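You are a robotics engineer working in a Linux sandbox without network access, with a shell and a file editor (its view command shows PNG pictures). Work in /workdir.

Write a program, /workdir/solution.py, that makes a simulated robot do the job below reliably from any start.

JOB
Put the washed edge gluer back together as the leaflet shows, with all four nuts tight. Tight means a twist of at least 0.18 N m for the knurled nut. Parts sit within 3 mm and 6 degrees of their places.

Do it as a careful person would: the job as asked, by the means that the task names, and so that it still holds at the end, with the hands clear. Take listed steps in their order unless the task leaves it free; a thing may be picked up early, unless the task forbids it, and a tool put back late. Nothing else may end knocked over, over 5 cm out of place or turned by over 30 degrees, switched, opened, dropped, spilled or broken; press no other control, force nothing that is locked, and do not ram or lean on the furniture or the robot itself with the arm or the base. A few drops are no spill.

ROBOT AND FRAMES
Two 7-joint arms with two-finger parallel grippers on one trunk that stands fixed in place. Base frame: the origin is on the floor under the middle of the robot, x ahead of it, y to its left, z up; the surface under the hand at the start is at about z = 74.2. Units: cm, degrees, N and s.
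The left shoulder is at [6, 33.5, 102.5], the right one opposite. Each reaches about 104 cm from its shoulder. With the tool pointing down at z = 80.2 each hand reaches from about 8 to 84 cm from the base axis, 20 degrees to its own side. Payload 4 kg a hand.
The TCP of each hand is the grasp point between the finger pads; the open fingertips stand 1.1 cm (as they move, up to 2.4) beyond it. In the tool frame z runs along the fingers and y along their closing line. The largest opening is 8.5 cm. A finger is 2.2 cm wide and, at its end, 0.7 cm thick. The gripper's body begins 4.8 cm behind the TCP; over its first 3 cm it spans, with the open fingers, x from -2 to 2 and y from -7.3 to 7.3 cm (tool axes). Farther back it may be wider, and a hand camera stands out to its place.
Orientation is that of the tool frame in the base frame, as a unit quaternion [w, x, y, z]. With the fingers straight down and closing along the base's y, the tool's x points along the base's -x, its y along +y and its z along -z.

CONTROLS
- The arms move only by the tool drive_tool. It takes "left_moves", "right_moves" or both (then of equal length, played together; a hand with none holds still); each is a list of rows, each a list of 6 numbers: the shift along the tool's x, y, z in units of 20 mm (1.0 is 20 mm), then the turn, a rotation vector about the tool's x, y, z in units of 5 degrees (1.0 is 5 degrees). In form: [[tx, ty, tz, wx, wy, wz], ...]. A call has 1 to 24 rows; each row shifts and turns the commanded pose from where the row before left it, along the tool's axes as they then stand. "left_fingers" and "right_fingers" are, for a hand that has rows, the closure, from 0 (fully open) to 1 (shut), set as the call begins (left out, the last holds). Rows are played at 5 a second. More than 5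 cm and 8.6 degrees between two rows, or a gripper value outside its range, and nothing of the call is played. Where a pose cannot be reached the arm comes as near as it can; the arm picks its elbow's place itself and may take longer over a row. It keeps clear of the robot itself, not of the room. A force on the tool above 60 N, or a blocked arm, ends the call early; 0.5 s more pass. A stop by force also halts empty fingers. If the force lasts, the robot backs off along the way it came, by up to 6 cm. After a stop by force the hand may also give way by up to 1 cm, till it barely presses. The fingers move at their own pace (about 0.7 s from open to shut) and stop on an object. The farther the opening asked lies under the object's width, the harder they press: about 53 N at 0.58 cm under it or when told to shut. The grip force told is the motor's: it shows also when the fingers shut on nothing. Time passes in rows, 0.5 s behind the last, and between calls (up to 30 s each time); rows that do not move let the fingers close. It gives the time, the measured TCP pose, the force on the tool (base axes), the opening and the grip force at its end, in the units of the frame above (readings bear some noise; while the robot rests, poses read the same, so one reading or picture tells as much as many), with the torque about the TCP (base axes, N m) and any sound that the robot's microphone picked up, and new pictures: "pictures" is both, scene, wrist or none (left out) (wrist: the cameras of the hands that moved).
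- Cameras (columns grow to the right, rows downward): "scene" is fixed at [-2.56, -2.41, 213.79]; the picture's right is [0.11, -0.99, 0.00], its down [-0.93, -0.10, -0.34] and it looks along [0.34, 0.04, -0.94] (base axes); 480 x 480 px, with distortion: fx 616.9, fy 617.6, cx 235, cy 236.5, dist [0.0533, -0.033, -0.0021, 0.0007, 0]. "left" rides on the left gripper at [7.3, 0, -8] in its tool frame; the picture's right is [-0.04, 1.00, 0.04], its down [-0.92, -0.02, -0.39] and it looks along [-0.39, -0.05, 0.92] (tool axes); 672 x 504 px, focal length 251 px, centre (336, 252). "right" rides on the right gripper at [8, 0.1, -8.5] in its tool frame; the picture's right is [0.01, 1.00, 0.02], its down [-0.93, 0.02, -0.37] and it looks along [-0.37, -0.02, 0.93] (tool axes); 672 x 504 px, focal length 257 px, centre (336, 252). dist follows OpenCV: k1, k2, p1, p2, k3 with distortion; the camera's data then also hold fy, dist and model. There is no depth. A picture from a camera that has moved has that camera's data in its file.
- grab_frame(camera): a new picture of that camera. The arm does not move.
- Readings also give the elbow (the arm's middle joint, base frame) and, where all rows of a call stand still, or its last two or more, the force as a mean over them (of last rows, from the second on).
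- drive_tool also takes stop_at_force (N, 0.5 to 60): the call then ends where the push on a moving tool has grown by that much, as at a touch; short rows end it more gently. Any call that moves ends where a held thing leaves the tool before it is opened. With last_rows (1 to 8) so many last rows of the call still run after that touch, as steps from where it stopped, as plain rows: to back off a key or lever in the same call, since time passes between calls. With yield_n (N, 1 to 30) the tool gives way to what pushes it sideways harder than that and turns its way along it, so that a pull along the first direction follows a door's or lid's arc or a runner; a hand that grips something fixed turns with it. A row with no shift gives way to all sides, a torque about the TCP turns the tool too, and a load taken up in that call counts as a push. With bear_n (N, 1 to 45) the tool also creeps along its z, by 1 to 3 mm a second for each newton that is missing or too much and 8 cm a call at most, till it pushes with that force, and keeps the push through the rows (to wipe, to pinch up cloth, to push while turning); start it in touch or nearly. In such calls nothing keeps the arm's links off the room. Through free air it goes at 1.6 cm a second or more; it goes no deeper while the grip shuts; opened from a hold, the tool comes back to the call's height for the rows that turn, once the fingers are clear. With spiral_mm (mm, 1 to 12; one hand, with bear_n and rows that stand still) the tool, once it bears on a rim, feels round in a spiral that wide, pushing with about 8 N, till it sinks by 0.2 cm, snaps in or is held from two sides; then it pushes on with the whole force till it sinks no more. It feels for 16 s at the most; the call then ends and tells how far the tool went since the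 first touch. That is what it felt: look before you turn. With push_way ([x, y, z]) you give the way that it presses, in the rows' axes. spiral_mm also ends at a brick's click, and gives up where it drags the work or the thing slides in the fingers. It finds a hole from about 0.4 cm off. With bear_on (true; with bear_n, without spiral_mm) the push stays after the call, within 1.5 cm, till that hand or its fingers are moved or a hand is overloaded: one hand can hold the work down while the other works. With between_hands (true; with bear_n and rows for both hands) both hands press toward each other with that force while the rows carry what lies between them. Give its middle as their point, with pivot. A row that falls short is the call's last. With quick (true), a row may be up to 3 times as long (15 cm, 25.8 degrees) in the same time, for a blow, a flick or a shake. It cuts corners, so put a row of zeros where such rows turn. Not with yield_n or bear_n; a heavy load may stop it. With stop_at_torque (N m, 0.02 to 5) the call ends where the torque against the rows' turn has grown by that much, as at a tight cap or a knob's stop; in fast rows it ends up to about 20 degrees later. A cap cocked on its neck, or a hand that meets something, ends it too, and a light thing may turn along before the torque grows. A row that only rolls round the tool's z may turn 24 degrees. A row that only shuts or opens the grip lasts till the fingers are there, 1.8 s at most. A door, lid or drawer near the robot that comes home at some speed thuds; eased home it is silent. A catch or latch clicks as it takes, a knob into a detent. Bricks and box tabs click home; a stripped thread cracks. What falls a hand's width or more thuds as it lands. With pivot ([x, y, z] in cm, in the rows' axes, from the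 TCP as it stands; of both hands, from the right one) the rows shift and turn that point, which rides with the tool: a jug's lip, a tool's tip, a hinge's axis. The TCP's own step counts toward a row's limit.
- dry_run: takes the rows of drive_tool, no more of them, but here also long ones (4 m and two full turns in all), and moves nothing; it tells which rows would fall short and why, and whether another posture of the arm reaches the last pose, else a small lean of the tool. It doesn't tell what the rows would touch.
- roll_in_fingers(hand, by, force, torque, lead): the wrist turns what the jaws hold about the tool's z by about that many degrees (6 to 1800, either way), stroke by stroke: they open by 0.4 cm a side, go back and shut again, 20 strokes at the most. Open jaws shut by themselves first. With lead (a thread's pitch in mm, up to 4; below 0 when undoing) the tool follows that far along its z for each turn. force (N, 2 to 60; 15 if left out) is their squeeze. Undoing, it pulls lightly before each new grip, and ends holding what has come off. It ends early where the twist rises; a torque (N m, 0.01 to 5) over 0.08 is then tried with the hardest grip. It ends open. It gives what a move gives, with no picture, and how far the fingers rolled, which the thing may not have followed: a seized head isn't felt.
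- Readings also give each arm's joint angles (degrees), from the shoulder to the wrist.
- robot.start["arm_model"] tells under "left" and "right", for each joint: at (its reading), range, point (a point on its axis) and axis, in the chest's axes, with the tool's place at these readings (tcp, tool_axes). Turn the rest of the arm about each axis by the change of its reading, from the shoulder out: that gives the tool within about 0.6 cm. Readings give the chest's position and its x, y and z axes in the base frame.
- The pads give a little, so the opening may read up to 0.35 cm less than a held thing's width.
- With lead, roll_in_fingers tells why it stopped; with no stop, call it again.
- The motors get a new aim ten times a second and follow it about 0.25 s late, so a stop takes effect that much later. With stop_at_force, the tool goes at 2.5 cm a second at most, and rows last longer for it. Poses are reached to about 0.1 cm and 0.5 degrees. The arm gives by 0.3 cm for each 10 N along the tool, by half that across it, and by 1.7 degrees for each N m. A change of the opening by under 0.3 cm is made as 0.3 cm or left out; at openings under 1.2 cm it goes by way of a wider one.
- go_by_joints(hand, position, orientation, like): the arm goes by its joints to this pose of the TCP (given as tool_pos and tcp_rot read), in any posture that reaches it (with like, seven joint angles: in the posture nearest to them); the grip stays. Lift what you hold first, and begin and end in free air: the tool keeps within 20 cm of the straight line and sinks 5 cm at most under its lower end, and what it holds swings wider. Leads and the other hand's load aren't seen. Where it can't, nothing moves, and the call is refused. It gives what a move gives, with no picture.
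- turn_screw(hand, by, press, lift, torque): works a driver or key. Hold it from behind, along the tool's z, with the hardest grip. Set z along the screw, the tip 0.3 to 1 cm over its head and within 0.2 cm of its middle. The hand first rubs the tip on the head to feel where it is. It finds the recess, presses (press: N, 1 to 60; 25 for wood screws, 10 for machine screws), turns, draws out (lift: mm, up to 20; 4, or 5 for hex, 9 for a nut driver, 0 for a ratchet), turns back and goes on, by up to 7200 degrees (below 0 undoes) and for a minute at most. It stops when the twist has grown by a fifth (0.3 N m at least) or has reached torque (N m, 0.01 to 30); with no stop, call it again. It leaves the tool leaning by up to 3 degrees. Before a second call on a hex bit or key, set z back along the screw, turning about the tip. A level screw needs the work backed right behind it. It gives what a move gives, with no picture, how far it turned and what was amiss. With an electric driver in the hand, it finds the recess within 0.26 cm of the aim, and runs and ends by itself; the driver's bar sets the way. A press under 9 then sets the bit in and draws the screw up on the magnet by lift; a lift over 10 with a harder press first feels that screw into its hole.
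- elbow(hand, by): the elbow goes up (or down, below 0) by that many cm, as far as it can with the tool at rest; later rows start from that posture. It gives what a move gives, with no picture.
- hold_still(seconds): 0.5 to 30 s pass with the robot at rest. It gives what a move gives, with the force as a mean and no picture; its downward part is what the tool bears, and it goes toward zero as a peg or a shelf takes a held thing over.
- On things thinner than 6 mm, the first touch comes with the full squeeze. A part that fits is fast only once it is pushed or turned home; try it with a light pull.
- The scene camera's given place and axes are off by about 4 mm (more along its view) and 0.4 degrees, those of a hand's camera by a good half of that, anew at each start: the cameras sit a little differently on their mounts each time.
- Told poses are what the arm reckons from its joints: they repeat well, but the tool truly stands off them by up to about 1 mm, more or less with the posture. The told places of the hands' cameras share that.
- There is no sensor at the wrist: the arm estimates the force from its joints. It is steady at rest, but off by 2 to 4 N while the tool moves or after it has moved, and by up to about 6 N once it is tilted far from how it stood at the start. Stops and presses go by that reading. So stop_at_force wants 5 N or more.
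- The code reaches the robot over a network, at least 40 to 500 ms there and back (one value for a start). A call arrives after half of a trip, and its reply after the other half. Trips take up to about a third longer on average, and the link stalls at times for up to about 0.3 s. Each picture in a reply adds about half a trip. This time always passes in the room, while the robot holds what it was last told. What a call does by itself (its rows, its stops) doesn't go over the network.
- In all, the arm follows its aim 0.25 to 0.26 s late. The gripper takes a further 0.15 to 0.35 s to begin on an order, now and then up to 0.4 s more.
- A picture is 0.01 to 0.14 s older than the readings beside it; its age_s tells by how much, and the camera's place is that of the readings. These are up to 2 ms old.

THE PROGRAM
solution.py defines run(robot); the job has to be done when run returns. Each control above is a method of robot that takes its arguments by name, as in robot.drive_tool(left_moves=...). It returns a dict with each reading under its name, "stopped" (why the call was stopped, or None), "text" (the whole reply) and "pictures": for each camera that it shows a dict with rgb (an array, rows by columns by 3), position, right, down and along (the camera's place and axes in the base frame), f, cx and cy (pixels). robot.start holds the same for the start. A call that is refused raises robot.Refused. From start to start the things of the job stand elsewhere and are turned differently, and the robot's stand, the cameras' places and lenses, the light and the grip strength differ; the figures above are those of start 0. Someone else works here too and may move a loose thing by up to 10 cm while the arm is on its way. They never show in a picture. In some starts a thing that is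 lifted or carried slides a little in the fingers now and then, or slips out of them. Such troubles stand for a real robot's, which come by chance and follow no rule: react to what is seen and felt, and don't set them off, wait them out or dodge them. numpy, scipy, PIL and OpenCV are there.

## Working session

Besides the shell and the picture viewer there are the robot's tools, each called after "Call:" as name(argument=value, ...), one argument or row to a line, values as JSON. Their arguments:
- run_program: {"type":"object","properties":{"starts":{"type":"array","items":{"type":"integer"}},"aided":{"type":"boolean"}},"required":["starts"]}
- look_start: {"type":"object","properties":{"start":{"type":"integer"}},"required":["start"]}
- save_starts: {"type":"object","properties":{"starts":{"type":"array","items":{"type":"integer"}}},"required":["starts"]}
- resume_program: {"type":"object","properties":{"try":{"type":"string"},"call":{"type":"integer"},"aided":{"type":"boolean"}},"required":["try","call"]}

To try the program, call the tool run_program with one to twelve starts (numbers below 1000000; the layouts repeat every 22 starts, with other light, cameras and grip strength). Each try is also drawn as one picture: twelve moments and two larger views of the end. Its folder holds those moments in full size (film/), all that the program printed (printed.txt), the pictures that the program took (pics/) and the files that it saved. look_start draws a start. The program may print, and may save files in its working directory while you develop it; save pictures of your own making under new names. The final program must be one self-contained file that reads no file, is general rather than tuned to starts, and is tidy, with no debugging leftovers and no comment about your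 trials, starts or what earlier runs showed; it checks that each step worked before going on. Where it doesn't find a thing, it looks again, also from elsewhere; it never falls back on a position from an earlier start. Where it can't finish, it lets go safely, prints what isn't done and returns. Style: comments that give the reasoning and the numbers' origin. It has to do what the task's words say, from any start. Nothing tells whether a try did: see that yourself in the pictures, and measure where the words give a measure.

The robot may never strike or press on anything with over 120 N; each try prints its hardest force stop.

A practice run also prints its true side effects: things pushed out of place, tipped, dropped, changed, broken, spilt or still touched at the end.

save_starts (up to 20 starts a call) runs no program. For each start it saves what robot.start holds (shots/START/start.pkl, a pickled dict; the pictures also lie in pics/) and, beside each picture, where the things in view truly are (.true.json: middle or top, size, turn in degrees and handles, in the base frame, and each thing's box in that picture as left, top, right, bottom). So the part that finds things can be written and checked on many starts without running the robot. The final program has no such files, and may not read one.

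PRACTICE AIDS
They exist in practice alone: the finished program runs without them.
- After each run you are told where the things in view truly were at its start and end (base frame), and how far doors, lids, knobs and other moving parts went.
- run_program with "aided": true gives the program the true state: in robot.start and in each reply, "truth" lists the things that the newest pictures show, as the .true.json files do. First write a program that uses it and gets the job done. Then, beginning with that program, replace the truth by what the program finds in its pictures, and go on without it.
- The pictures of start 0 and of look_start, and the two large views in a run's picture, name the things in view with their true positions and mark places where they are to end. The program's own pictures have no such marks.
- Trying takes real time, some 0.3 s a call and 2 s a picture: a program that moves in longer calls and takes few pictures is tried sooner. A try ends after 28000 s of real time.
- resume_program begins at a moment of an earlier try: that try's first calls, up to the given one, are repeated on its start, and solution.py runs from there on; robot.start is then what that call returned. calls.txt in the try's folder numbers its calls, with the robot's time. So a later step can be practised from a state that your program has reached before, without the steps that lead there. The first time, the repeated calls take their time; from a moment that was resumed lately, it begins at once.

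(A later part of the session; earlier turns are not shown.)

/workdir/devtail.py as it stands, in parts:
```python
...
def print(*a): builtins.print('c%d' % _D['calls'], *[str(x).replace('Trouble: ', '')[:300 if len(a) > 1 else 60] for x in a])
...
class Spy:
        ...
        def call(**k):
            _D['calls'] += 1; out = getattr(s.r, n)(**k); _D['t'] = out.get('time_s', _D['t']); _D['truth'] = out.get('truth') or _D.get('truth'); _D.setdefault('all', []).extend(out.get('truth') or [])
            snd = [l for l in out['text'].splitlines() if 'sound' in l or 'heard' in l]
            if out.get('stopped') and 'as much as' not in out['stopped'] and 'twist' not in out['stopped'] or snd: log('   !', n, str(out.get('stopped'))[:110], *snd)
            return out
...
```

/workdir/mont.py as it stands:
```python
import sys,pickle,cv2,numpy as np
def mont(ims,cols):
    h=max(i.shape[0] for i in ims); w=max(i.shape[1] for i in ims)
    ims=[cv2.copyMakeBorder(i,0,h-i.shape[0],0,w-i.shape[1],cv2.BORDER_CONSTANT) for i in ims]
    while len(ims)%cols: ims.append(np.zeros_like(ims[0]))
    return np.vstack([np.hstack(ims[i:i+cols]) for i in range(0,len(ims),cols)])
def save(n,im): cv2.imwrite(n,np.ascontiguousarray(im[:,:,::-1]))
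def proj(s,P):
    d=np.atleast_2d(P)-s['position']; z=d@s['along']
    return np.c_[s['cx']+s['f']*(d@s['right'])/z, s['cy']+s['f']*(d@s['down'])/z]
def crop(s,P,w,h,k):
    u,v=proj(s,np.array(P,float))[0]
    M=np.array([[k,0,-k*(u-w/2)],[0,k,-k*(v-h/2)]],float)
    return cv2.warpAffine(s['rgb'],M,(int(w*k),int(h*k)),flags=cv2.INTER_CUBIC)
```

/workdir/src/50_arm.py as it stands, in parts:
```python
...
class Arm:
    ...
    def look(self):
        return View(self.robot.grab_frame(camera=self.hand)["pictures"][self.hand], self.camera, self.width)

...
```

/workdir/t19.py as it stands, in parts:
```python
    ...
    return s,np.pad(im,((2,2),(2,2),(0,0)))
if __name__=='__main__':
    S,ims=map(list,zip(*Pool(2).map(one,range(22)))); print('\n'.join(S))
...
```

Call:
run_program(
  starts=[44,45,46,47,48,49,50,51,52,53],
)

```text
start 44: the program ran to its end; ended at 2040 s after 492 calls; force stops 0; side effects: none; picture: runs/029_start44/film.png
truly, at the start (base frame, cm): gluer frame middle [44.3, 2.7, 79.5], turned -94.0 degrees; glue pan middle [28.1, 6.7, 75.7], turned 82.0 degrees; glue roller middle [63.3, 32.2, 76.5], turned 91.0 degrees; pressure roller middle [36.9, 40.6, 75.6], turned 22.0 degrees; bearing block middle [53.2, -20.8, 76.0], turned -126.0 degrees; bearing cap middle [61.5, -4.8, 74.9], turned -31.0 degrees; bearing block middle [50.7, -15.7, 76.0], turned 92.0 degrees; bearing cap middle [60.0, -16.2, 74.9], turned -178.0 degrees; glue wiper middle [50.3, 14.0, 75.0], turned 165.0 degrees; feed table middle [45.8, -34.7, 74.6], turned -178.0 degrees; delivery table middle [33.1, -21.8, 74.6], turned 120.0 degrees; side guide middle [38.0, -11.8, 75.1], turned 94.0 degrees; knurled nut middle [54.8, -27.1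, 74.8], turned 93.0 degrees; knurled nut middle [25.8, -9.5, 74.8], turned 59.0 degrees; knurled nut middle [28.6, 34.0, 74.8], turned -7.0 degrees; knurled nut middle [44.8, -22.7, 74.8], turned -150.0 degrees
truly, at the end (base frame, cm): gluer frame middle [44.2, 2.6, 79.5], turned -94.0 degrees; glue pan middle [44.2, 2.6, 77.0], turned 85.0 degrees; glue roller middle [44.2, 1.9, 79.1], turned -95.0 degrees; pressure roller middle [44.3, 2.5, 82.7], turned 85.0 degrees; bearing block middle [43.8, -3.5, 80.9], turned 85.0 degrees; bearing cap middle [44.8, 8.6, 83.4], turned -94.0 degrees; bearing block middle [44.8, 8.7, 80.9], turned 86.0 degrees; bearing cap middle [43.7, -3.5, 83.4], turned 86.0 degrees; glue wiper middle [47.2, 2.3, 79.4], turned -95.0 degrees; feed table middle [38.3, 3.1, 80.8], turned -95.0 degrees; delivery table middle [50.6, 2.2, 80.8], turned -95.0 degrees; side guide middle [37.1, 4.9, 82.1], turned 86.0 degrees; knurled nut middle [41.3, -3.3, 84.6], turned 166.0 degrees; knurled nut middle [47.2, 8.5, 84.6], turned -80.0 degrees; knurled nut middle [42.2, 8.9, 84.6], turned 179.0 degrees; knurled nut middle [46.3, -3.6, 84.6], turned 8.0 degrees
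Trouble: the fingers missed the glue pan
Trouble: stopped (right hand): the held thing left the tool; the commanded pose is now the measured one
The gluer is put together and its four nuts are tight.

start 45: the program ran to its end; ended at 1995 s after 484 calls; force stops 0; side effects: none; picture: runs/029_start45/film.png
truly, at the start (base frame, cm): gluer frame middle [49.8, -0.1, 79.0], turned -77.0 degrees; glue pan middle [32.4, 20.5, 75.2], turned 119.0 degrees; glue roller middle [33.3, 0.1, 76.6], turned 91.0 degrees; pressure roller middle [65.1, 25.9, 75.1], turned -4.0 degrees; bearing block middle [43.7, -26.2, 75.5], turned -169.0 degrees; bearing cap middle [52.9, -38.4, 74.4], turned -146.0 degrees; bearing block middle [66.1, 1.7, 75.5], turned 115.0 degrees; bearing cap middle [51.4, -27.9, 74.4], turned 167.0 degrees; glue wiper middle [40.7, 14.9, 74.5], turned 80.0 degrees; feed table middle [33.7, -30.5, 74.1], turned 32.0 degrees; delivery table middle [32.0, 2.7, 74.1], turned 94.0 degrees; side guide middle [42.0, 27.0, 74.6], turned 72.0 degrees; knurled nut middle [63.0, 9.2, 74.3], turned -61.0 degrees; knurled nut middle [37.1, -12.9, 74.3], turned 88.0 degrees; knurled nut middle [62.3, -10.4, 74.3], turned 7.0 degrees; knurled nut middle [60.3, -25.3, 74.3], turned -65.0 degrees
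truly, at the end (base frame, cm): gluer frame middle [49.6, 0.1, 79.0], turned -77.0 degrees; glue pan middle [49.6, 0.1, 76.5], turned 102.0 degrees; glue roller middle [49.7, -0.6, 78.6], turned -78.0 degrees; pressure roller middle [49.6, 0.2, 82.1], turned -78.0 degrees; bearing block middle [50.9, -5.9, 80.4], turned 102.0 degrees; bearing cap middle [48.4, 6.0, 82.8], turned 102.0 degrees; bearing block middle [48.3, 6.0, 80.4], turned -78.0 degrees; bearing cap middle [50.9, -5.8, 82.8], turned -78.0 degrees; glue wiper middle [52.5, 0.8, 78.9], turned -78.0 degrees; feed table middle [43.8, -1.3, 80.3], turned -77.0 degrees; delivery table middle [55.8, 1.4, 80.3], turned -78.0 degrees; side guide middle [42.1, 0.3, 81.5], turned 102.0 degrees; knurled nut middle [45.9, 5.4, 84.1], turned 44.0 degrees; knurled nut middle [53.4, -5.3, 84.1], turned 0.0 degrees; knurled nut middle [48.5, -6.4, 84.1], turned 26.0 degrees; knurled nut middle [50.7, 6.5, 84.1], turned -37.0 degrees
truly, parts that move: small blank side panel turns from 180 (shut) to 0 (open) degrees: -0 at the start, -0 to -0 on the way, -0 at the end
Trouble: the fingers missed the glue wiper
The gluer is put together and its four nuts are tight.

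start 46: the program ran to its end; ended at 2386 s after 603 calls; force stops 0; side effects: none; picture: runs/029_start46/film.png
truly, at the start (base frame, cm): gluer frame middle [46.3, -1.1, 79.6], turned -79.0 degrees; glue pan middle [34.6, 13.2, 75.8], turned 67.0 degrees; glue roller middle [46.2, 24.9, 77.5], turned -97.0 degrees; pressure roller middle [28.7, 33.3, 75.7], turned 153.0 degrees; bearing block middle [61.6, 5.2, 76.1], turned 175.0 degrees; bearing cap middle [57.6, -12.5, 75.0], turned 113.0 degrees; bearing block middle [54.0, -20.6, 76.1], turned 162.0 degrees; bearing cap middle [61.8, -33.9, 75.0], turned 69.0 degrees; glue wiper middle [27.6, 24.2, 75.1], turned -39.0 degrees; feed table middle [30.3, -16.0, 74.7], turned 31.0 degrees; delivery table middle [30.8, -35.2, 74.7], turned -133.0 degrees; side guide middle [59.5, -23.6, 75.2], turned -144.0 degrees; knurled nut middle [64.1, -1.1, 74.9], turned 71.0 degrees; knurled nut middle [30.0, 7.1, 74.9], turned 107.0 degrees; knurled nut middle [43.8, -17.1, 74.9], turned -82.0 degrees; knurled nut middle [38.6, 29.6, 74.9], turned -66.0 degrees
truly, at the end (base frame, cm): gluer frame middle [46.3, -1.6, 79.6], turned -82.0 degrees; glue pan middle [46.3, -1.6, 77.1], turned 98.0 degrees; glue roller middle [46.4, -2.3, 79.2], turned -82.0 degrees; pressure roller middle [46.3, -1.7, 82.8], turned 98.0 degrees; bearing block middle [45.5, 4.4, 81.0], turned -83.0 degrees; bearing cap middle [47.1, -7.7, 83.5], turned -82.0 degrees; bearing block middle [47.1, -7.7, 81.0], turned -82.0 degrees; bearing cap middle [45.4, 4.5, 83.5], turned 98.0 degrees; glue wiper middle [49.2, -1.2, 79.6], turned -82.0 degrees; feed table middle [40.4, -2.3, 80.9], turned -82.0 degrees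; delivery table middle [52.7, -0.7, 80.9], turned -83.0 degrees; side guide middle [38.8, -0.7, 82.2], turned -83.0 degrees; knurled nut middle [49.6, -7.3, 84.8], turned 75.0 degrees; knurled nut middle [43.0, 4.1, 84.8], turned -97.0 degrees; knurled nut middle [48.0, 4.8, 84.8], turned -138.0 degrees; knurled nut middle [44.6, -8.0, 84.8], turned -82.0 degrees
Trouble: the knurled nut does not sit right
Trouble: the fingers did not get round the knurled nut
Trouble: stopped (left hand): the held thing left the tool; the commanded pose is now the measured one
The gluer is put together and its four nuts are tight.

start 47: the program ran to its end; ended at 1802 s after 455 calls; force stops 0; side effects: none; picture: runs/029_start47/film.png
truly, at the start (base frame, cm): gluer frame middle [57.4, 2.1, 79.6], turned -99.0 degrees; glue pan middle [41.3, 24.4, 75.9], turned -84.0 degrees; glue roller middle [48.9, 36.4, 76.7], turned -74.0 degrees; pressure roller middle [68.0, 18.8, 76.2], turned 136.0 degrees; bearing block middle [38.6, -11.4, 76.2], turned -40.0 degrees; bearing cap middle [62.6, 32.3, 75.2], turned -163.0 degrees; bearing block middle [48.1, -32.6, 76.2], turned 153.0 degrees; bearing cap middle [39.8, -2.4, 75.2], turned 11.0 degrees; glue wiper middle [42.7, -25.0, 75.3], turned -105.0 degrees; feed table middle [39.3, 11.9, 74.9], turned 170.0 degrees; delivery table middle [52.8, -22.5, 74.9], turned 66.0 degrees; side guide middle [56.1, -33.2, 75.4], turned 47.0 degrees; knurled nut middle [77.1, 7.3, 75.1], turned 60.0 degrees; knurled nut middle [67.3, -22.6, 75.1], turned -145.0 degrees; knurled nut middle [66.8, -30.3, 75.1], turned -119.0 degrees; knurled nut middle [46.3, -17.6, 75.1], turned -42.0 degrees
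truly, at the end (base frame, cm): gluer frame middle [57.4, 2.2, 79.6], turned -99.0 degrees; glue pan middle [57.4, 2.1, 77.2], turned -99.0 degrees; glue roller middle [57.3, 1.5, 79.3], turned -99.0 degrees; pressure roller middle [57.4, 2.2, 82.7], turned -99.0 degrees; bearing block middle [58.3, 8.0, 81.0], turned -99.0 degrees; bearing cap middle [56.4, -3.7, 83.4], turned 80.0 degrees; bearing block middle [56.4, -3.7, 81.0], turned -100.0 degrees; bearing cap middle [58.3, 8.0, 83.4], turned -99.0 degrees; glue wiper middle [60.2, 1.7, 79.6], turned -99.0 degrees; feed table middle [51.6, 3.1, 80.9], turned -99.0 degrees; delivery table middle [63.5, 1.2, 80.9], turned -99.0 degrees; side guide middle [50.7, 5.0, 82.1], turned -99.0 degrees; knurled nut middle [60.7, 7.6, 84.6], turned -77.0 degrees; knurled nut middle [54.0, -3.3, 84.6], turned 55.0 degrees; knurled nut middle [58.9, -4.1, 84.6], turned -125.0 degrees; knurled nut middle [55.9, 8.4, 84.6], turned 123.0 degrees
truly, parts that move: small blank side panel turns from 180 (shut) to 0 (open) degrees: -0 at the start, -0 to -0 on the way, -0 at the end
Trouble: the fingers missed the knurled nut
The gluer is put together and its four nuts are tight.

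start 48: the program ran to its end; ended at 1657 s after 397 calls; force stops 0; side effects: none; picture: runs/029_start48/film.png
truly, at the start (base frame, cm): gluer frame middle [51.7, -1.9, 79.2], turned -86.0 degrees; glue pan middle [35.9, 13.8, 75.4], turned -152.0 degrees; glue roller middle [49.6, 20.2, 77.1], turned -95.0 degrees; pressure roller middle [64.7, 23.0, 75.3], turned 57.0 degrees; bearing block middle [69.5, -10.7, 75.7], turned 44.0 degrees; bearing cap middle [50.8, -19.8, 74.6], turned 33.0 degrees; bearing block middle [79.0, -32.3, 75.7], turned -1.0 degrees; bearing cap middle [70.7, -42.3, 74.6], turned 53.0 degrees; glue wiper middle [39.8, 26.0, 74.7], turned 92.0 degrees; feed table middle [34.4, -1.4, 74.3], turned -11.0 degrees; delivery table middle [37.8, -21.1, 74.3], turned 159.0 degrees; side guide middle [43.6, -26.5, 74.8], turned -170.0 degrees; knurled nut middle [58.1, -22.8, 74.5], turned 129.0 degrees; knurled nut middle [47.3, -38.6, 74.5], turned 75.0 degrees; knurled nut middle [43.4, 36.2, 74.5], turned 95.0 degrees; knurled nut middle [52.5, -33.1, 74.5], turned 100.0 degrees
truly, at the end (base frame, cm): gluer frame middle [51.7, -1.9, 79.2], turned -86.0 degrees; glue pan middle [51.7, -1.9, 76.8], turned -86.0 degrees; glue roller middle [51.7, -2.7, 78.8], turned -86.0 degrees; pressure roller middle [51.7, -1.8, 82.4], turned 94.0 degrees; bearing block middle [52.0, -8.0, 80.7], turned 93.0 degrees; bearing cap middle [52.1, -8.0, 83.1], turned 94.0 degrees; bearing block middle [51.2, 4.2, 80.7], turned -86.0 degrees; bearing cap middle [51.3, 4.2, 83.1], turned -86.0 degrees; glue wiper middle [54.7, -1.7, 79.2], turned -86.0 degrees; feed table middle [45.7, -2.3, 80.5], turned -87.0 degrees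; delivery table middle [58.0, -1.4, 80.5], turned -86.0 degrees; side guide middle [44.2, -0.5, 81.8], turned 94.0 degrees; knurled nut middle [54.6, -7.8, 84.4], turned 88.0 degrees; knurled nut middle [48.7, 4.0, 84.4], turned 73.0 degrees; knurled nut middle [53.8, 4.3, 84.4], turned -90.0 degrees; knurled nut middle [49.6, -8.2, 84.4], turned 91.0 degrees
truly, parts that move: small blank side panel turns from 180 (shut) to 0 (open) degrees: -0 at the start, -0 to -0 on the way, -0 at the end
The gluer is put together and its four nuts are tight.

start 49: the program ran to its end; ended at 2242 s after 604 calls; force stops 0; side effects: none; picture: runs/029_start49/film.png
truly, at the start (base frame, cm): gluer frame middle [56.9, 3.4, 79.3], turned -83.0 degrees; glue pan middle [38.4, -5.9, 75.7], turned 83.0 degrees; glue roller middle [40.3, 43.0, 76.4], turned -169.0 degrees; pressure roller middle [69.0, 32.0, 75.6], turned 87.0 degrees; bearing block middle [70.7, -11.8, 76.0], turned 6.0 degrees; bearing cap middle [69.1, -28.3, 74.9], turned 44.0 degrees; bearing block middle [70.1, -18.4, 76.0], turned 96.0 degrees; bearing cap middle [61.4, 37.1, 74.9], turned -108.0 degrees; glue wiper middle [38.5, 20.1, 75.0], turned 176.0 degrees; feed table middle [64.2, -37.2, 74.6], turned -146.0 degrees; delivery table middle [59.6, -11.2, 74.6], turned 98.0 degrees; side guide middle [48.6, -28.7, 75.1], turned 70.0 degrees; knurled nut middle [36.2, 13.1, 74.8], turned 120.0 degrees; knurled nut middle [53.7, 15.4, 74.8], turned 121.0 degrees; knurled nut middle [36.5, 5.5, 74.8], turned -27.0 degrees; knurled nut middle [42.5, -18.9, 74.8], turned -100.0 degrees
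truly, at the end (base frame, cm): gluer frame middle [56.9, 3.5, 79.3], turned -83.0 degrees; glue pan middle [56.8, 3.5, 77.0], turned 97.0 degrees; glue roller middle [57.0, 2.8, 79.0], turned -83.0 degrees; pressure roller middle [56.9, 3.5, 82.4], turned 97.0 degrees; bearing block middle [56.2, 9.3, 80.7], turned -83.0 degrees; bearing cap middle [57.6, -2.4, 83.1], turned 97.0 degrees; bearing block middle [57.6, -2.4, 80.7], turned -83.0 degrees; bearing cap middle [56.2, 9.4, 83.1], turned -83.0 degrees; glue wiper middle [59.7, 3.8, 79.3], turned -83.0 degrees; feed table middle [51.1, 2.8, 80.6], turned -83.0 degrees; delivery table middle [63.0, 4.1, 80.6], turned -83.0 degrees; side guide middle [49.7, 4.4, 81.8], turned -84.0 degrees; knurled nut middle [58.6, 9.6, 84.3], turned -105.0 degrees; knurled nut middle [60.0, -2.1, 84.3], turned -149.0 degrees; knurled nut middle [53.7, 9.0, 84.3], turned -80.0 degrees; knurled nut middle [55.1, -2.7, 84.3], turned 21.0 degrees
truly, parts that move: small blank side panel turns from 180 (shut) to 0 (open) degrees: -0 at the start, -0 to -0 on the way, -0 at the end
Trouble: the bearing cap is not in sight
Trouble: stopped (right hand): the held thing left the tool; the commanded pose is now the measured one
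The gluer is put together and its four nuts are tight.

start 50: the program ran to its end; ended at 1831 s after 396 calls; force stops 0; side effects: none; picture: runs/029_start50/film.png
truly, at the start (base frame, cm): gluer frame middle [58.1, -8.7, 79.3], turned -110.0 degrees; glue pan middle [38.7, 18.3, 75.4], turned -168.0 degrees; glue roller middle [49.5, 12.2, 76.2], turned 114.0 degrees; pressure roller middle [64.8, 20.3, 77.2], turned 95.0 degrees; bearing block middle [61.0, -26.7, 75.8], turned 18.0 degrees; bearing cap middle [48.0, -37.4, 74.7], turned 138.0 degrees; bearing block middle [48.5, -22.5, 75.8], turned -30.0 degrees; bearing cap middle [66.2, -37.9, 74.7], turned -80.0 degrees; glue wiper middle [51.9, 35.2, 74.8], turned -36.0 degrees; feed table middle [41.1, -17.8, 74.4], turned -80.0 degrees; delivery table middle [37.2, -36.2, 74.4], turned -155.0 degrees; side guide middle [32.8, -23.3, 74.9], turned 24.0 degrees; knurled nut middle [40.3, 2.4, 74.6], turned -1.0 degrees; knurled nut middle [38.0, 5.7, 74.6], turned -7.0 degrees; knurled nut middle [33.3, -5.6, 74.6], turned -90.0 degrees; knurled nut middle [38.1, -28.1, 74.6], turned 137.0 degrees
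truly, at the end (base frame, cm): gluer frame middle [58.0, -8.7, 79.3], turned -110.0 degrees; glue pan middle [58.0, -8.7, 76.8], turned -111.0 degrees; glue roller middle [57.8, -9.3, 78.9], turned -110.0 degrees; pressure roller middle [58.0, -8.7, 82.5], turned 70.0 degrees; bearing block middle [55.9, -14.4, 80.7], turned -109.0 degrees; bearing cap middle [55.9, -14.4, 83.2], turned -111.0 degrees; bearing block middle [60.2, -2.9, 80.7], turned 70.0 degrees; bearing cap middle [60.1, -2.9, 83.2], turned 69.0 degrees; glue wiper middle [60.8, -9.8, 79.2], turned -110.0 degrees; feed table middle [52.3, -6.6, 80.6], turned -111.0 degrees; delivery table middle [64.1, -10.9, 80.6], turned -110.0 degrees; side guide middle [51.8, -4.4, 81.8], turned -111.0 degrees; knurled nut middle [62.5, -3.8, 84.4], turned -41.0 degrees; knurled nut middle [53.5, -13.6, 84.4], turned 166.0 degrees; knurled nut middle [57.8, -2.1, 84.4], turned 78.0 degrees; knurled nut middle [58.2, -15.3, 84.4], turned 49.0 degrees
truly, parts that move: small blank side panel turns from 180 (shut) to 0 (open) degrees: -0 at the start, -0 to -0 on the way, -0 at the end
The gluer is put together and its four nuts are tight.

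start 51: the program ran to its end; ended at 1818 s after 453 calls; force stops 0; side effects: none; picture: runs/029_start51/film.png
truly, at the start (base frame, cm): gluer frame middle [59.6, 3.4, 78.3], turned 15.0 degrees; glue pan middle [47.4, 18.2, 74.6], turned 175.0 degrees; glue roller middle [74.6, 39.1, 75.4], turned -178.0 degrees; pressure roller middle [71.1, 25.3, 74.4], turned -72.0 degrees; bearing block middle [57.2, -34.2, 74.9], turned 52.0 degrees; bearing cap middle [64.6, -18.0, 73.8], turned 53.0 degrees; bearing block middle [67.4, -28.6, 74.9], turned -60.0 degrees; bearing cap middle [57.3, 18.2, 73.8], turned 118.0 degrees; glue wiper middle [49.8, -27.7, 73.9], turned -118.0 degrees; feed table middle [42.5, -18.2, 73.5], turned 14.0 degrees; delivery table middle [42.8, 7.9, 73.5], turned -96.0 degrees; side guide middle [51.2, -12.9, 74.0], turned 50.0 degrees; knurled nut middle [77.9, -17.7, 73.7], turned 25.0 degrees; knurled nut middle [54.9, -26.0, 73.7], turned -5.0 degrees; knurled nut middle [49.0, 30.9, 73.7], turned -28.0 degrees; knurled nut middle [73.8, -11.1, 73.7], turned -151.0 degrees
truly, at the end (base frame, cm): gluer frame middle [59.6, 3.4, 78.3], turned 15.0 degrees; glue pan middle [59.7, 3.4, 75.9], turned 15.0 degrees; glue roller middle [60.3, 3.6, 78.0], turned 15.0 degrees; pressure roller middle [59.6, 3.4, 81.5], turned -165.0 degrees; bearing block middle [53.8, 1.8, 79.8], turned 15.0 degrees; bearing cap middle [65.5, 5.0, 82.2], turned -165.0 degrees; bearing block middle [65.5, 5.0, 79.8], turned 15.0 degrees; bearing cap middle [53.8, 1.8, 82.2], turned 15.0 degrees; glue wiper middle [58.8, 6.3, 78.3], turned 15.0 degrees; feed table middle [61.2, -2.3, 79.7], turned 15.0 degrees; delivery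 table middle [58.1, 9.6, 79.7], turned 14.0 degrees; side guide middle [59.7, -4.1, 80.9], turned 15.0 degrees; knurled nut middle [64.9, 7.4, 83.5], turned -10.0 degrees; knurled nut middle [66.2, 2.5, 83.5], turned 43.0 degrees; knurled nut middle [54.4, -0.6, 83.5], turned 0.0 degrees; knurled nut middle [53.1, 4.3, 83.5], turned -169.0 degrees
truly, parts that move: small blank side panel turns from 180 (shut) to 0 (open) degrees: -0 at the start, -0 to -0 on the way, -0 at the end
The gluer is put together and its four nuts are tight.

start 52: the simulator could not run this start; take another

start 53: the program ran to its end; ended at 2497 s after 638 calls; force stops 0; side effects: none; picture: runs/029_start53/film.png
truly, at the start (base frame, cm): gluer frame middle [59.7, -3.0, 78.4], turned 118.0 degrees; glue pan middle [45.7, 26.1, 74.6], turned -97.0 degrees; glue roller middle [58.0, 22.7, 75.8], turned -172.0 degrees; pressure roller middle [68.5, 19.8, 74.5], turned -72.0 degrees; bearing block middle [41.5, -13.7, 74.9], turned -63.0 degrees; bearing cap middle [35.3, 13.5, 73.8], turned 137.0 degrees; bearing block middle [66.3, -23.9, 74.9], turned -31.0 degrees; bearing cap middle [49.5, -33.3, 73.8], turned -170.0 degrees; glue wiper middle [42.1, -40.5, 73.9], turned -121.0 degrees; feed table middle [36.2, -1.2, 73.6], turned -170.0 degrees; delivery table middle [42.5, -23.7, 73.6], turned -100.0 degrees; side guide middle [52.2, -21.6, 74.0], turned -124.0 degrees; knurled nut middle [74.9, -15.5, 73.7], turned 11.0 degrees; knurled nut middle [39.1, -8.8, 73.7], turned -32.0 degrees; knurled nut middle [34.6, 22.6, 73.7], turned -126.0 degrees; knurled nut middle [33.9, -10.0, 73.7], turned 92.0 degrees
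truly, at the end (base frame, cm): gluer frame middle [59.7, -3.1, 78.4], turned 118.0 degrees; glue pan middle [59.7, -3.1, 75.9], turned -61.0 degrees; glue roller middle [59.4, -2.5, 78.0], turned 118.0 degrees; pressure roller middle [59.7, -3.1, 81.5], turned -63.0 degrees; bearing block middle [62.5, -8.4, 79.8], turned -63.0 degrees; bearing cap middle [62.4, -8.4, 82.2], turned -63.0 degrees; bearing block middle [56.9, 2.3, 79.8], turned -62.0 degrees; bearing cap middle [56.9, 2.3, 82.2], turned -63.0 degrees; glue wiper middle [57.1, -4.4, 78.3], turned 118.0 degrees; feed table middle [64.9, -0.3, 79.7], turned 118.0 degrees; delivery table middle [54.1, -6.0, 79.7], turned 118.0 degrees; side guide middle [66.9, -1.3, 80.9], turned -62.0 degrees; knurled nut middle [54.7, 1.1, 83.5], turned 97.0 degrees; knurled nut middle [60.3, -9.5, 83.5], turned -129.0 degrees; knurled nut middle [59.1, 3.4, 83.5], turned 56.0 degrees; knurled nut middle [64.7, -7.2, 83.5], turned -75.0 degrees
Trouble: stopped in row 4 (right hand): the held thing left the tool; the commanded pose is now the measured one
Trouble: the glue wiper did not come up
Trouble: the fingers did not get round the glue wiper
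The gluer is put together and its four nuts are tight.
```

```bash
cd /workdir && cp solution.py solution_029.py && cp -r src src_029; ls runs/029_start46 runs/029_start46/film; ls runs/029_start46/pics | wc -l; ls runs/029_start46/pics | tail -4; cat runs/029_start46/printed.txt; awk '{print $1,$2,$4,$5,$6,$7,$8,$9,$10,$11,$12}' runs/029_start46/calls.txt | grep -n -i "roll_in\|stop" | tr '\n' ';' | cut -c1-2500
```

```text
runs/029_start46:
calls.txt
film
film.png
pics
printed.txt
solution.py

runs/029_start46/film:
00_0s.png
01_59s.png
02_126s.png
03_209s.png
04_306s.png
05_475s.png
06_719s.png
07_1118s.png
08_1308s.png
09_1654s.png
10_1977s.png
11_2386s.png
276
662_right.json
662_right.png
664_right.json
664_right.png
Trouble: the knurled nut does not sit right
Trouble: the fingers did not get round the knurled nut
Trouble: stopped (left hand): the held thing left the tool; the commanded pose is now the measured one
The gluer is put together and its four nuts are tight.
227:227 581.2 roll_in_fingers        ;229:229 628.7 roll_in_fingers        ;231:231 677.3 roll_in_fingers        ;233:233 718.9 roll_in_fingers        ;235:235 732.1 roll_in_fingers        ;257:257 792.8 roll_in_fingers        ;260:260 825.8 roll_in_fingers        ;262:262 835.3 roll_in_fingers        ;264:264 867.7 roll_in_fingers        ;266:266 877.7 roll_in_fingers        ;268:268 936.4 roll_in_fingers        ;466:466 1607.0 roll_in_fingers        ;468:468 1654.2 roll_in_fingers        ;470:470 1701.9 roll_in_fingers        ;472:472 1743.3 roll_in_fingers        ;474:474 1756.8 roll_in_fingers        ;495:495 1839.8 roll_in_fingers        ;497:497 1887.2 roll_in_fingers        ;499:499 1934.9 roll_in_fingers        ;501:501 1976.7 roll_in_fingers        ;503:503 1989.8 roll_in_fingers        ;525:525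 2078.2 roll_in_fingers        ;527:527 2125.7 roll_in_fingers        ;529:529 2173.1 roll_in_fingers        ;531:531 2215.1 roll_in_fingers        ;533:533 2228.0 roll_in_fingers        ;
```

View /workdir/runs/029_start46/film.png

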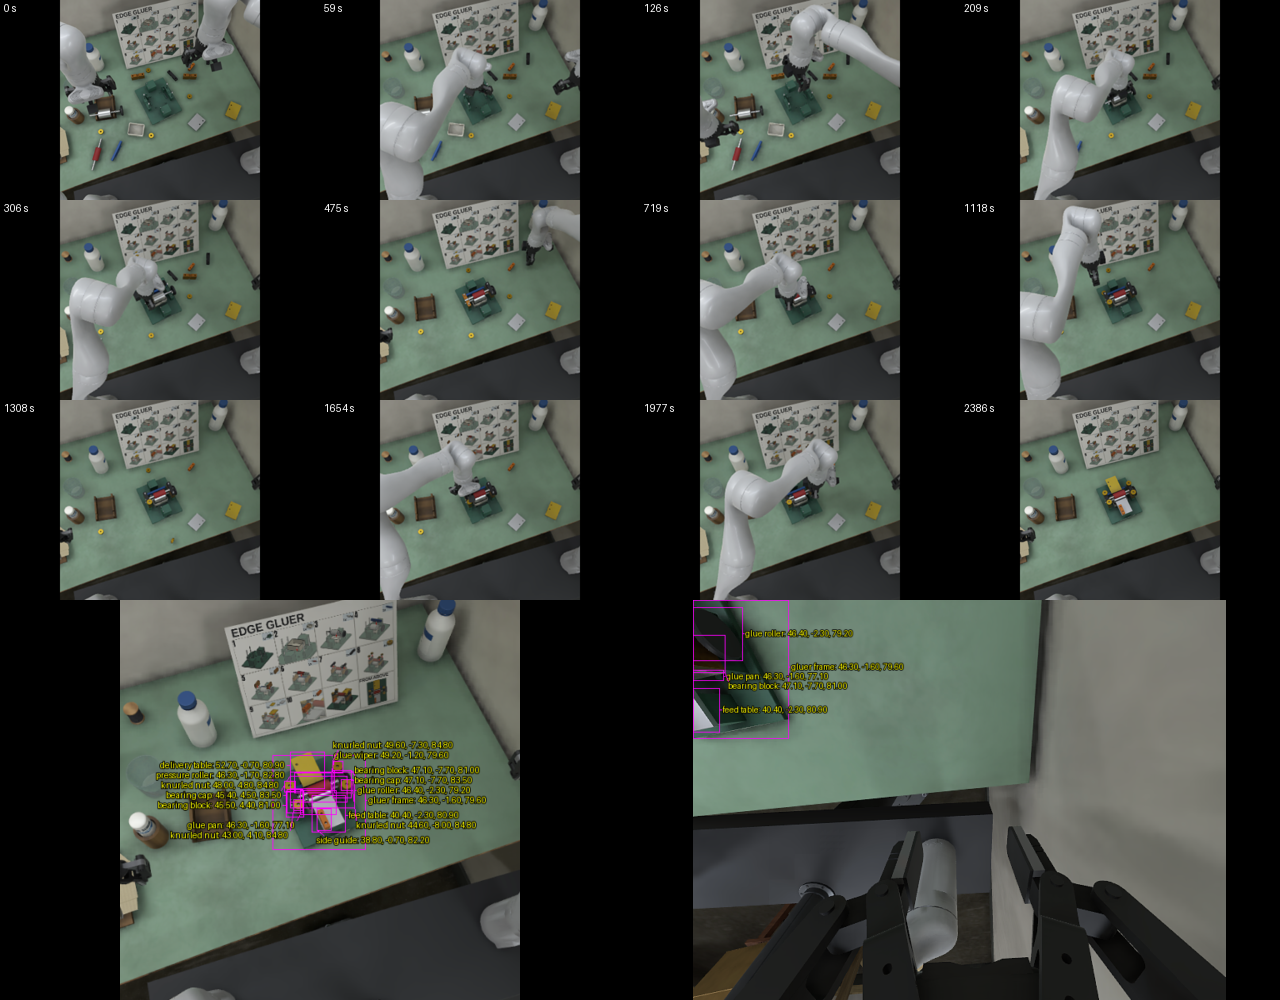

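```bash
cd /workdir && sed -n 243,275p runs/029_start46/calls.txt | tr '\n' ';'; echo; ls runs/029_start46/pics/*.png | sed 's/.*\///' | tr '\n' ' ' | cut -c1-1400; cat > pv.py <<'E'
"""pv.py RUN call.. : pictures taken at these calls (nearest grab_frame), clean runs"""
import sys,cv2,glob
from mont import mont
def pics(run):
    calls=[int(l.split()[0]) for l in open(f'runs/{run}/calls.txt') if 'grab_frame' in l]
    fs=sorted([f for f in glob.glob(f'runs/{run}/pics/*.png') if '/000_' not in f],key=lambda f:int(f.split('/')[-1].split('_')[0]))
    assert len(calls)==len(fs); return dict(zip(calls,fs))
if __name__=='__main__':
    ims=[]
    for a in sys.argv[1:]:
        if 'start' in a: P=pics(a); continue
        c=min(P,key=lambda c:abs(c-int(a))); im=cv2.imread(P[c]); cv2.putText(im,str(c),(5,20),0,.7,(0,0,255),2); ims.append(im)
    cv2.imwrite('v/c.png',mont(ims,min(len(ims),3 if len(ims)!=4 else 2)))
E
python pv.py 029_start46 249 254 273 275
```

```text
243 747.4 s go_by_joints;244 749.7 s drive_tool;245 749.8 s grab_frame;246 751.5 s drive_tool;247 754.6 s drive_tool;248 757.0 s drive_tool;249 757.1 s grab_frame;250 761.4 s drive_tool;251 763.1 s drive_tool;252 765.4 s go_by_joints;253 766.5 s drive_tool;254 766.6 s grab_frame;255 768.6 s drive_tool;256 770.5 s drive_tool;257 792.8 s roll_in_fingers;258 795.1 s drive_tool;259 796.3 s drive_tool;260 825.8 s roll_in_fingers;261 826.8 s drive_tool;262 835.3 s roll_in_fingers;263 836.1 s drive_tool;264 867.7 s roll_in_fingers;265 868.6 s drive_tool;266 877.7 s roll_in_fingers;267 878.5 s drive_tool;268 936.4 s roll_in_fingers;269 938.4 s drive_tool;270 941.1 s drive_tool;271 941.2 s grab_frame;272 942.9 s drive_tool;273 943.0 s grab_frame;274 951.1 s go_by_joints;275 953.0 s drive_tool;
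000_left.png 000_right.png 000_scene.png 005_right.png 007_right.png 009_right.png 012_right.png 014_right.png 017_right.png 019_left.png 021_left.png 024_left.png 026_left.png 028_left.png 031_left.png 035_left.png 038_left.png 041_left.png 048_right.png 051_right.png 054_right.png 062_left.png 067_left.png 073_left.png 079_left.png 082_left.png 086_left.png 091_left.png 097_left.png 103_left.png 105_left.png 110_left.png 114_left.png 120_left.png 127_left.png 129_left.png 134_left.png 138_left.png 144_left.png 151_left.png 153_left.png 159_right.png 163_right.png 169_right.png 175_right.png 177_right.png 183_left.png 187_left.png 193_left.png 198_left.png 201_left.png 206_right.png 210_right.png 216_right.png 222_right.png 224_right.png 228_right.png 233_right.png 238_right.png 245_right.png 247_right.png 252_left.png 257_left.png 262_left.png 280_left.png 282_left.png 287_right.png 292_right.png 297_right.png 317_right.png 319_right.png 322_right.png 324_right.png 326_right.png 330_left.png 332_left.png 334_left.png 339_left.png 343_left.png 347_left.png 353_left.png 359_left.png 361_left.png 363_left.png 367_left.png 371_left.png 376_left.png 381_left.png 409_right.png 411_right.png 413_right.png 418_right.png 422_right.png 426_right.png 433_left.png 446_left.png 448_left.png 450_left.png 454_left.png 459_left.png 463_left.png 468_left.png 489_left.png 491_left.png 493_left
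```

View /workdir/v/c.png

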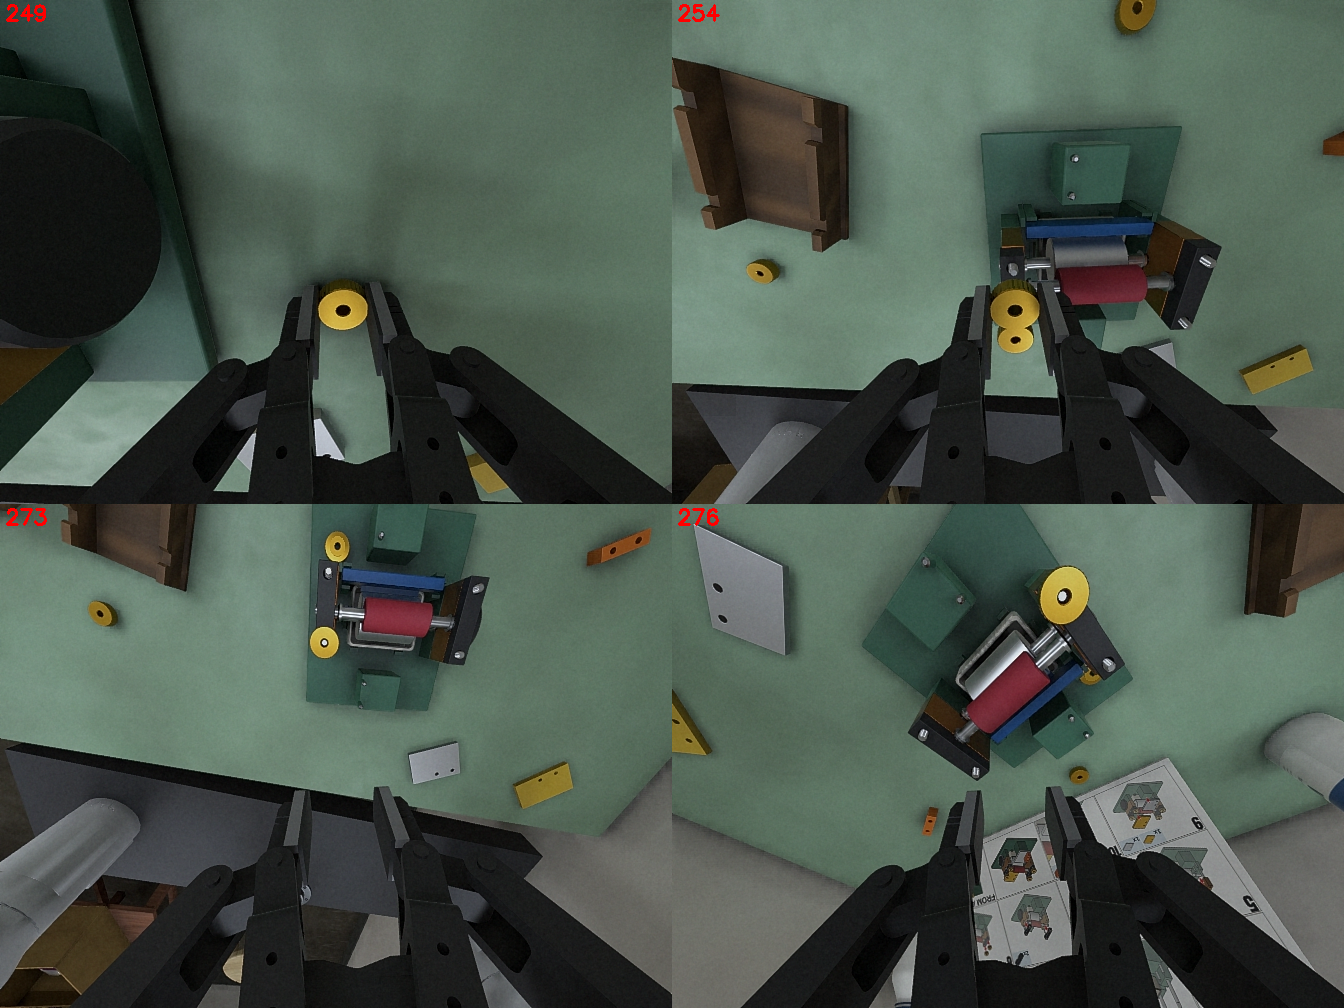

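```bash
cd /workdir && cat > solution.py <<'E'
import numpy as np
def run(robot):
    def show(tag,r):
        g=robot.grab_frame(camera='left')
        tcp=np.array(r['left_tool_pos'])
        print(tag,r['left_tool_pos'],r['left_tcp_rot'],r['left_wrist_force'],r['left_width'],r.get('stopped'),[(t['name'][:7],t['centre'],t['yaw'],t['tilt']) for t in g['truth'] if t['name']=='gluer frame' or t['name']=='knurled nut' and np.linalg.norm(np.array(t['centre'])[:2]-tcp[:2])<4.5])
    show('start',robot.start)
    r=robot.roll_in_fingers(hand='left',by=540,torque=.25,lead=1.25*.968); print(r['text'][:600]); show('roll',r)
E
```

```text
(no output)
```

Call:
resume_program(
  try="029_start46",
  call=256,
  aided=true,
)

```text
start 46: the program ran to its end; ended at 774 s after 3 calls; force stops 0; side effects: gluer nut is still touched; picture: runs/030_start46/film.png
truly, at the start (base frame, cm): gluer frame middle [46.3, -1.1, 79.6], turned -79.0 degrees; glue pan middle [34.6, 13.2, 75.8], turned 67.0 degrees; glue roller middle [46.2, 24.9, 77.5], turned -97.0 degrees; pressure roller middle [28.7, 33.3, 75.7], turned 153.0 degrees; bearing block middle [61.6, 5.2, 76.1], turned 175.0 degrees; bearing cap middle [57.6, -12.5, 75.0], turned 113.0 degrees; bearing block middle [54.0, -20.6, 76.1], turned 162.0 degrees; bearing cap middle [61.8, -33.9, 75.0], turned 69.0 degrees; glue wiper middle [27.6, 24.2, 75.1], turned -39.0 degrees; feed table middle [30.3, -16.0, 74.7], turned 31.0 degrees; delivery table middle [30.8, -35.2, 74.7], turned -133.0 degrees; side guide middle [59.5, -23.6, 75.2], turned -144.0 degrees; knurled nut middle [64.1, -1.1, 74.9], turned 71.0 degrees; knurled nut middle [30.0, 7.1, 74.9], turned 107.0 degrees; knurled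 nut middle [43.8, -17.1, 74.9], turned -82.0 degrees; knurled nut middle [38.6, 29.6, 74.9], turned -66.0 degrees
truly, at the end (base frame, cm): gluer frame middle [46.3, -1.2, 79.6], turned -79.0 degrees; glue pan middle [46.3, -1.1, 77.1], turned 100.0 degrees; glue roller middle [46.4, -1.9, 79.2], turned -79.0 degrees; pressure roller middle [46.3, -1.3, 82.8], turned 100.0 degrees; bearing block middle [45.2, 4.8, 81.0], turned -80.0 degrees; bearing cap middle [47.3, -7.2, 83.5], turned -79.0 degrees; bearing block middle [47.4, -7.2, 81.0], turned -79.0 degrees; bearing cap middle [45.1, 4.9, 83.5], turned 101.0 degrees; glue wiper middle [49.2, -0.6, 79.6], turned -80.0 degrees; feed table middle [30.3, -16.0, 74.7], turned 31.0 degrees; delivery table middle [30.8, -35.2, 74.7], turned -133.0 degrees; knurled nut middle [64.1, -1.1, 74.9], turned 71.0 degrees; knurled nut middle [42.7, 4.4, 84.8], turned -95.0 degrees; knurled nut middle [47.6, 5.2, 85.5], turned -92.0 degrees; knurled nut middle [38.6, 29.6, 74.9], turned -66.0 degrees; roller rest middle [49.8, 25.2, 76.1], turned -97.0 degrees
start [31.02, 38.99, 103.34] [-0.002, 1.0, 0.0, -0.002] [-0.3, 1.0, 0.0] 4.28 stopped in row 6 (right hand): the force on the tool changed by as much as was asked; the commanded pose now lies on the row's line, as far along as the tool got [('gluer f', [46.2, -1.2, 79.6], -79.0, 0)]
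time_s: 773.4
left_tool_pos: [31.01, 38.99, 103.34]
left_tcp_rot: [-0.002, 1.0, 0.0, -0.002]
left_wrist_force: [-2.0, 1.3, 1.6]
left_mean force: [-1.72, 1.33, 1.53]
left_wrist_torque: [-0.05, -0.32, 0.14]
left_width: 0.0
left_gripper_force: 76.1
left_joint angles: [-13.1, -5.5, 0.4, 114.1, 0.2, 71.4, 13.4]
left_elbow: [2.0, 32.59, 144.4]
right_tool_pos: [47.7, 5.22, 87.52]
right_tcp_rot: [0.001, 0.996, 0.094, 0.0]
right_wrist_force: [0.1, 0.2, -1.6]
right_mean force: [0.12, 0.14, -1.49]
right_wrist_torque: [0.04, -0.1, 0.17]
right_width: 2.43
right_gripper_force: 95.0
right_joint angles: [42.0
roll [31.01, 38.99, 103.34] [-0.002, 1.0, 0.0, -0.002] [-2.0, 1.3, 1.6] 0.0 the jaws are shut, and hold nothing [('gluer f', [46.3, -1.2, 79.6], -79.0, 0)]
```

```bash
cd /workdir && sed -i "s/left/right/g; s/print(r\['text'\]\[:600\]); /print(r.get('fingers rolled'),r['time_s']); /" solution.py && cat solution.py | tail -3
```

```text
        print(tag,r['right_tool_pos'],r['right_tcp_rot'],r['right_wrist_force'],r['right_width'],r.get('stopped'),[(t['name'][:7],t['centre'],t['yaw'],t['tilt']) for t in g['truth'] if t['name']=='gluer frame' or t['name']=='knurled nut' and np.linalg.norm(np.array(t['centre'])[:2]-tcp[:2])<4.5])
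    show('start',robot.start)
    r=robot.roll_in_fingers(hand='right',by=540,torque=.25,lead=1.25*.968); print(r.get('fingers rolled'),r['time_s']); show('roll',r)
```

Call:
resume_program(
  try="029_start46",
  call=256,
  aided=true,
)

```text
start 46: the program ran to its end; ended at 793 s after 3 calls; force stops 0; side effects: the hand isn't clear of gluer presser; picture: runs/031_start46/film.png
truly, at the start (base frame, cm): gluer frame middle [46.3, -1.1, 79.6], turned -79.0 degrees; glue pan middle [34.6, 13.2, 75.8], turned 67.0 degrees; glue roller middle [46.2, 24.9, 77.5], turned -97.0 degrees; pressure roller middle [28.7, 33.3, 75.7], turned 153.0 degrees; bearing block middle [61.6, 5.2, 76.1], turned 175.0 degrees; bearing cap middle [57.6, -12.5, 75.0], turned 113.0 degrees; bearing block middle [54.0, -20.6, 76.1], turned 162.0 degrees; bearing cap middle [61.8, -33.9, 75.0], turned 69.0 degrees; glue wiper middle [27.6, 24.2, 75.1], turned -39.0 degrees; feed table middle [30.3, -16.0, 74.7], turned 31.0 degrees; delivery table middle [30.8, -35.2, 74.7], turned -133.0 degrees; side guide middle [59.5, -23.6, 75.2], turned -144.0 degrees; knurled nut middle [64.1, -1.1, 74.9], turned 71.0 degrees; knurled nut middle [30.0, 7.1, 74.9], turned 107.0 degrees; knurled nut middle [43.8, -17.1, 74.9], turned -82.0 degrees; knurled nut middle [38.6, 29.6, 74.9], turned -66.0 degrees
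truly, at the end (base frame, cm): gluer frame middle [46.3, -1.2, 79.6], turned -80.0 degrees; glue pan middle [46.3, -1.1, 77.1], turned 100.0 degrees; glue roller middle [46.5, -1.9, 79.2], turned -80.0 degrees; pressure roller middle [46.3, -1.2, 82.8], turned 100.0 degrees; bearing block middle [45.3, 4.8, 81.0], turned -80.0 degrees; bearing cap middle [47.4, -7.2, 83.5], turned -80.0 degrees; bearing block middle [47.4, -7.1, 81.0], turned -80.0 degrees; bearing cap middle [45.2, 4.9, 83.5], turned 100.0 degrees; glue wiper middle [49.3, -0.7, 79.6], turned -80.0 degrees; feed table middle [30.3, -16.0, 74.7], turned 31.0 degrees; delivery table middle [30.8, -35.2, 74.7], turned -133.0 degrees; side guide middle [59.5, -23.6, 75.2], turned -144.0 degrees; knurled nut middle [64.1, -1.1, 74.9], turned 71.0 degrees; knurled nut middle [42.8, 4.4, 84.8], turned -96.0 degrees; knurled nut middle [46.8, 3.1, 80.5], turned -81.0 degrees; knurled nut middle [38.6, 29.6, 74.9], turned -66.0 degrees
start [47.59, 5.23, 87.33] [0.001, 0.996, 0.094, 0.0] [-1.2, -0.7, -4.7] 2.49 stopped in row 6 (right hand): the force on the tool changed by as much as was asked; the commanded pose now lies on the row's line, as far along as the tool got [('gluer f', [46.2, -1.2, 79.6], -79.0, 0), ('knurled', [47.5, 5.3, 85.5], -88.0, 0)]
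160.0 793.1
roll [47.39, 4.72, 87.23] [-0.003, 0.964, 0.265, 0.001] [-2.6, 0.1, 0.3] 0.0 the grip shut on nothing [('gluer f', [46.3, -1.2, 79.6], -80.0, 0), ('knurled', [46.8, 3.1, 80.5], -81.0, 118)]
```

```bash
cd /workdir && cat > solution.py <<'E'
import numpy as np
def run(robot):
    def show(tag,r):
        g=robot.grab_frame(camera='right')
        tcp=np.array(r['right_tool_pos'])
        print(tag,r['right_tool_pos'],r['right_wrist_force'],r['right_width'],r['right_joint angles'],str(r.get('stopped'))[:20],[(t['centre'],t['yaw'],t['tilt']) for t in g['truth'] if t['name']=='gluer frame' or t['name']=='knurled nut' and np.linalg.norm(np.array(t['centre'])[:2]-tcp[:2])<4.5])
    show('start',robot.start)
    for k in range(6):
        r=robot.roll_in_fingers(hand='right',by=40,torque=.25,lead=1.25*.968); show(r.get('fingers rolled'),r)
E
```

```text
(no output)
```

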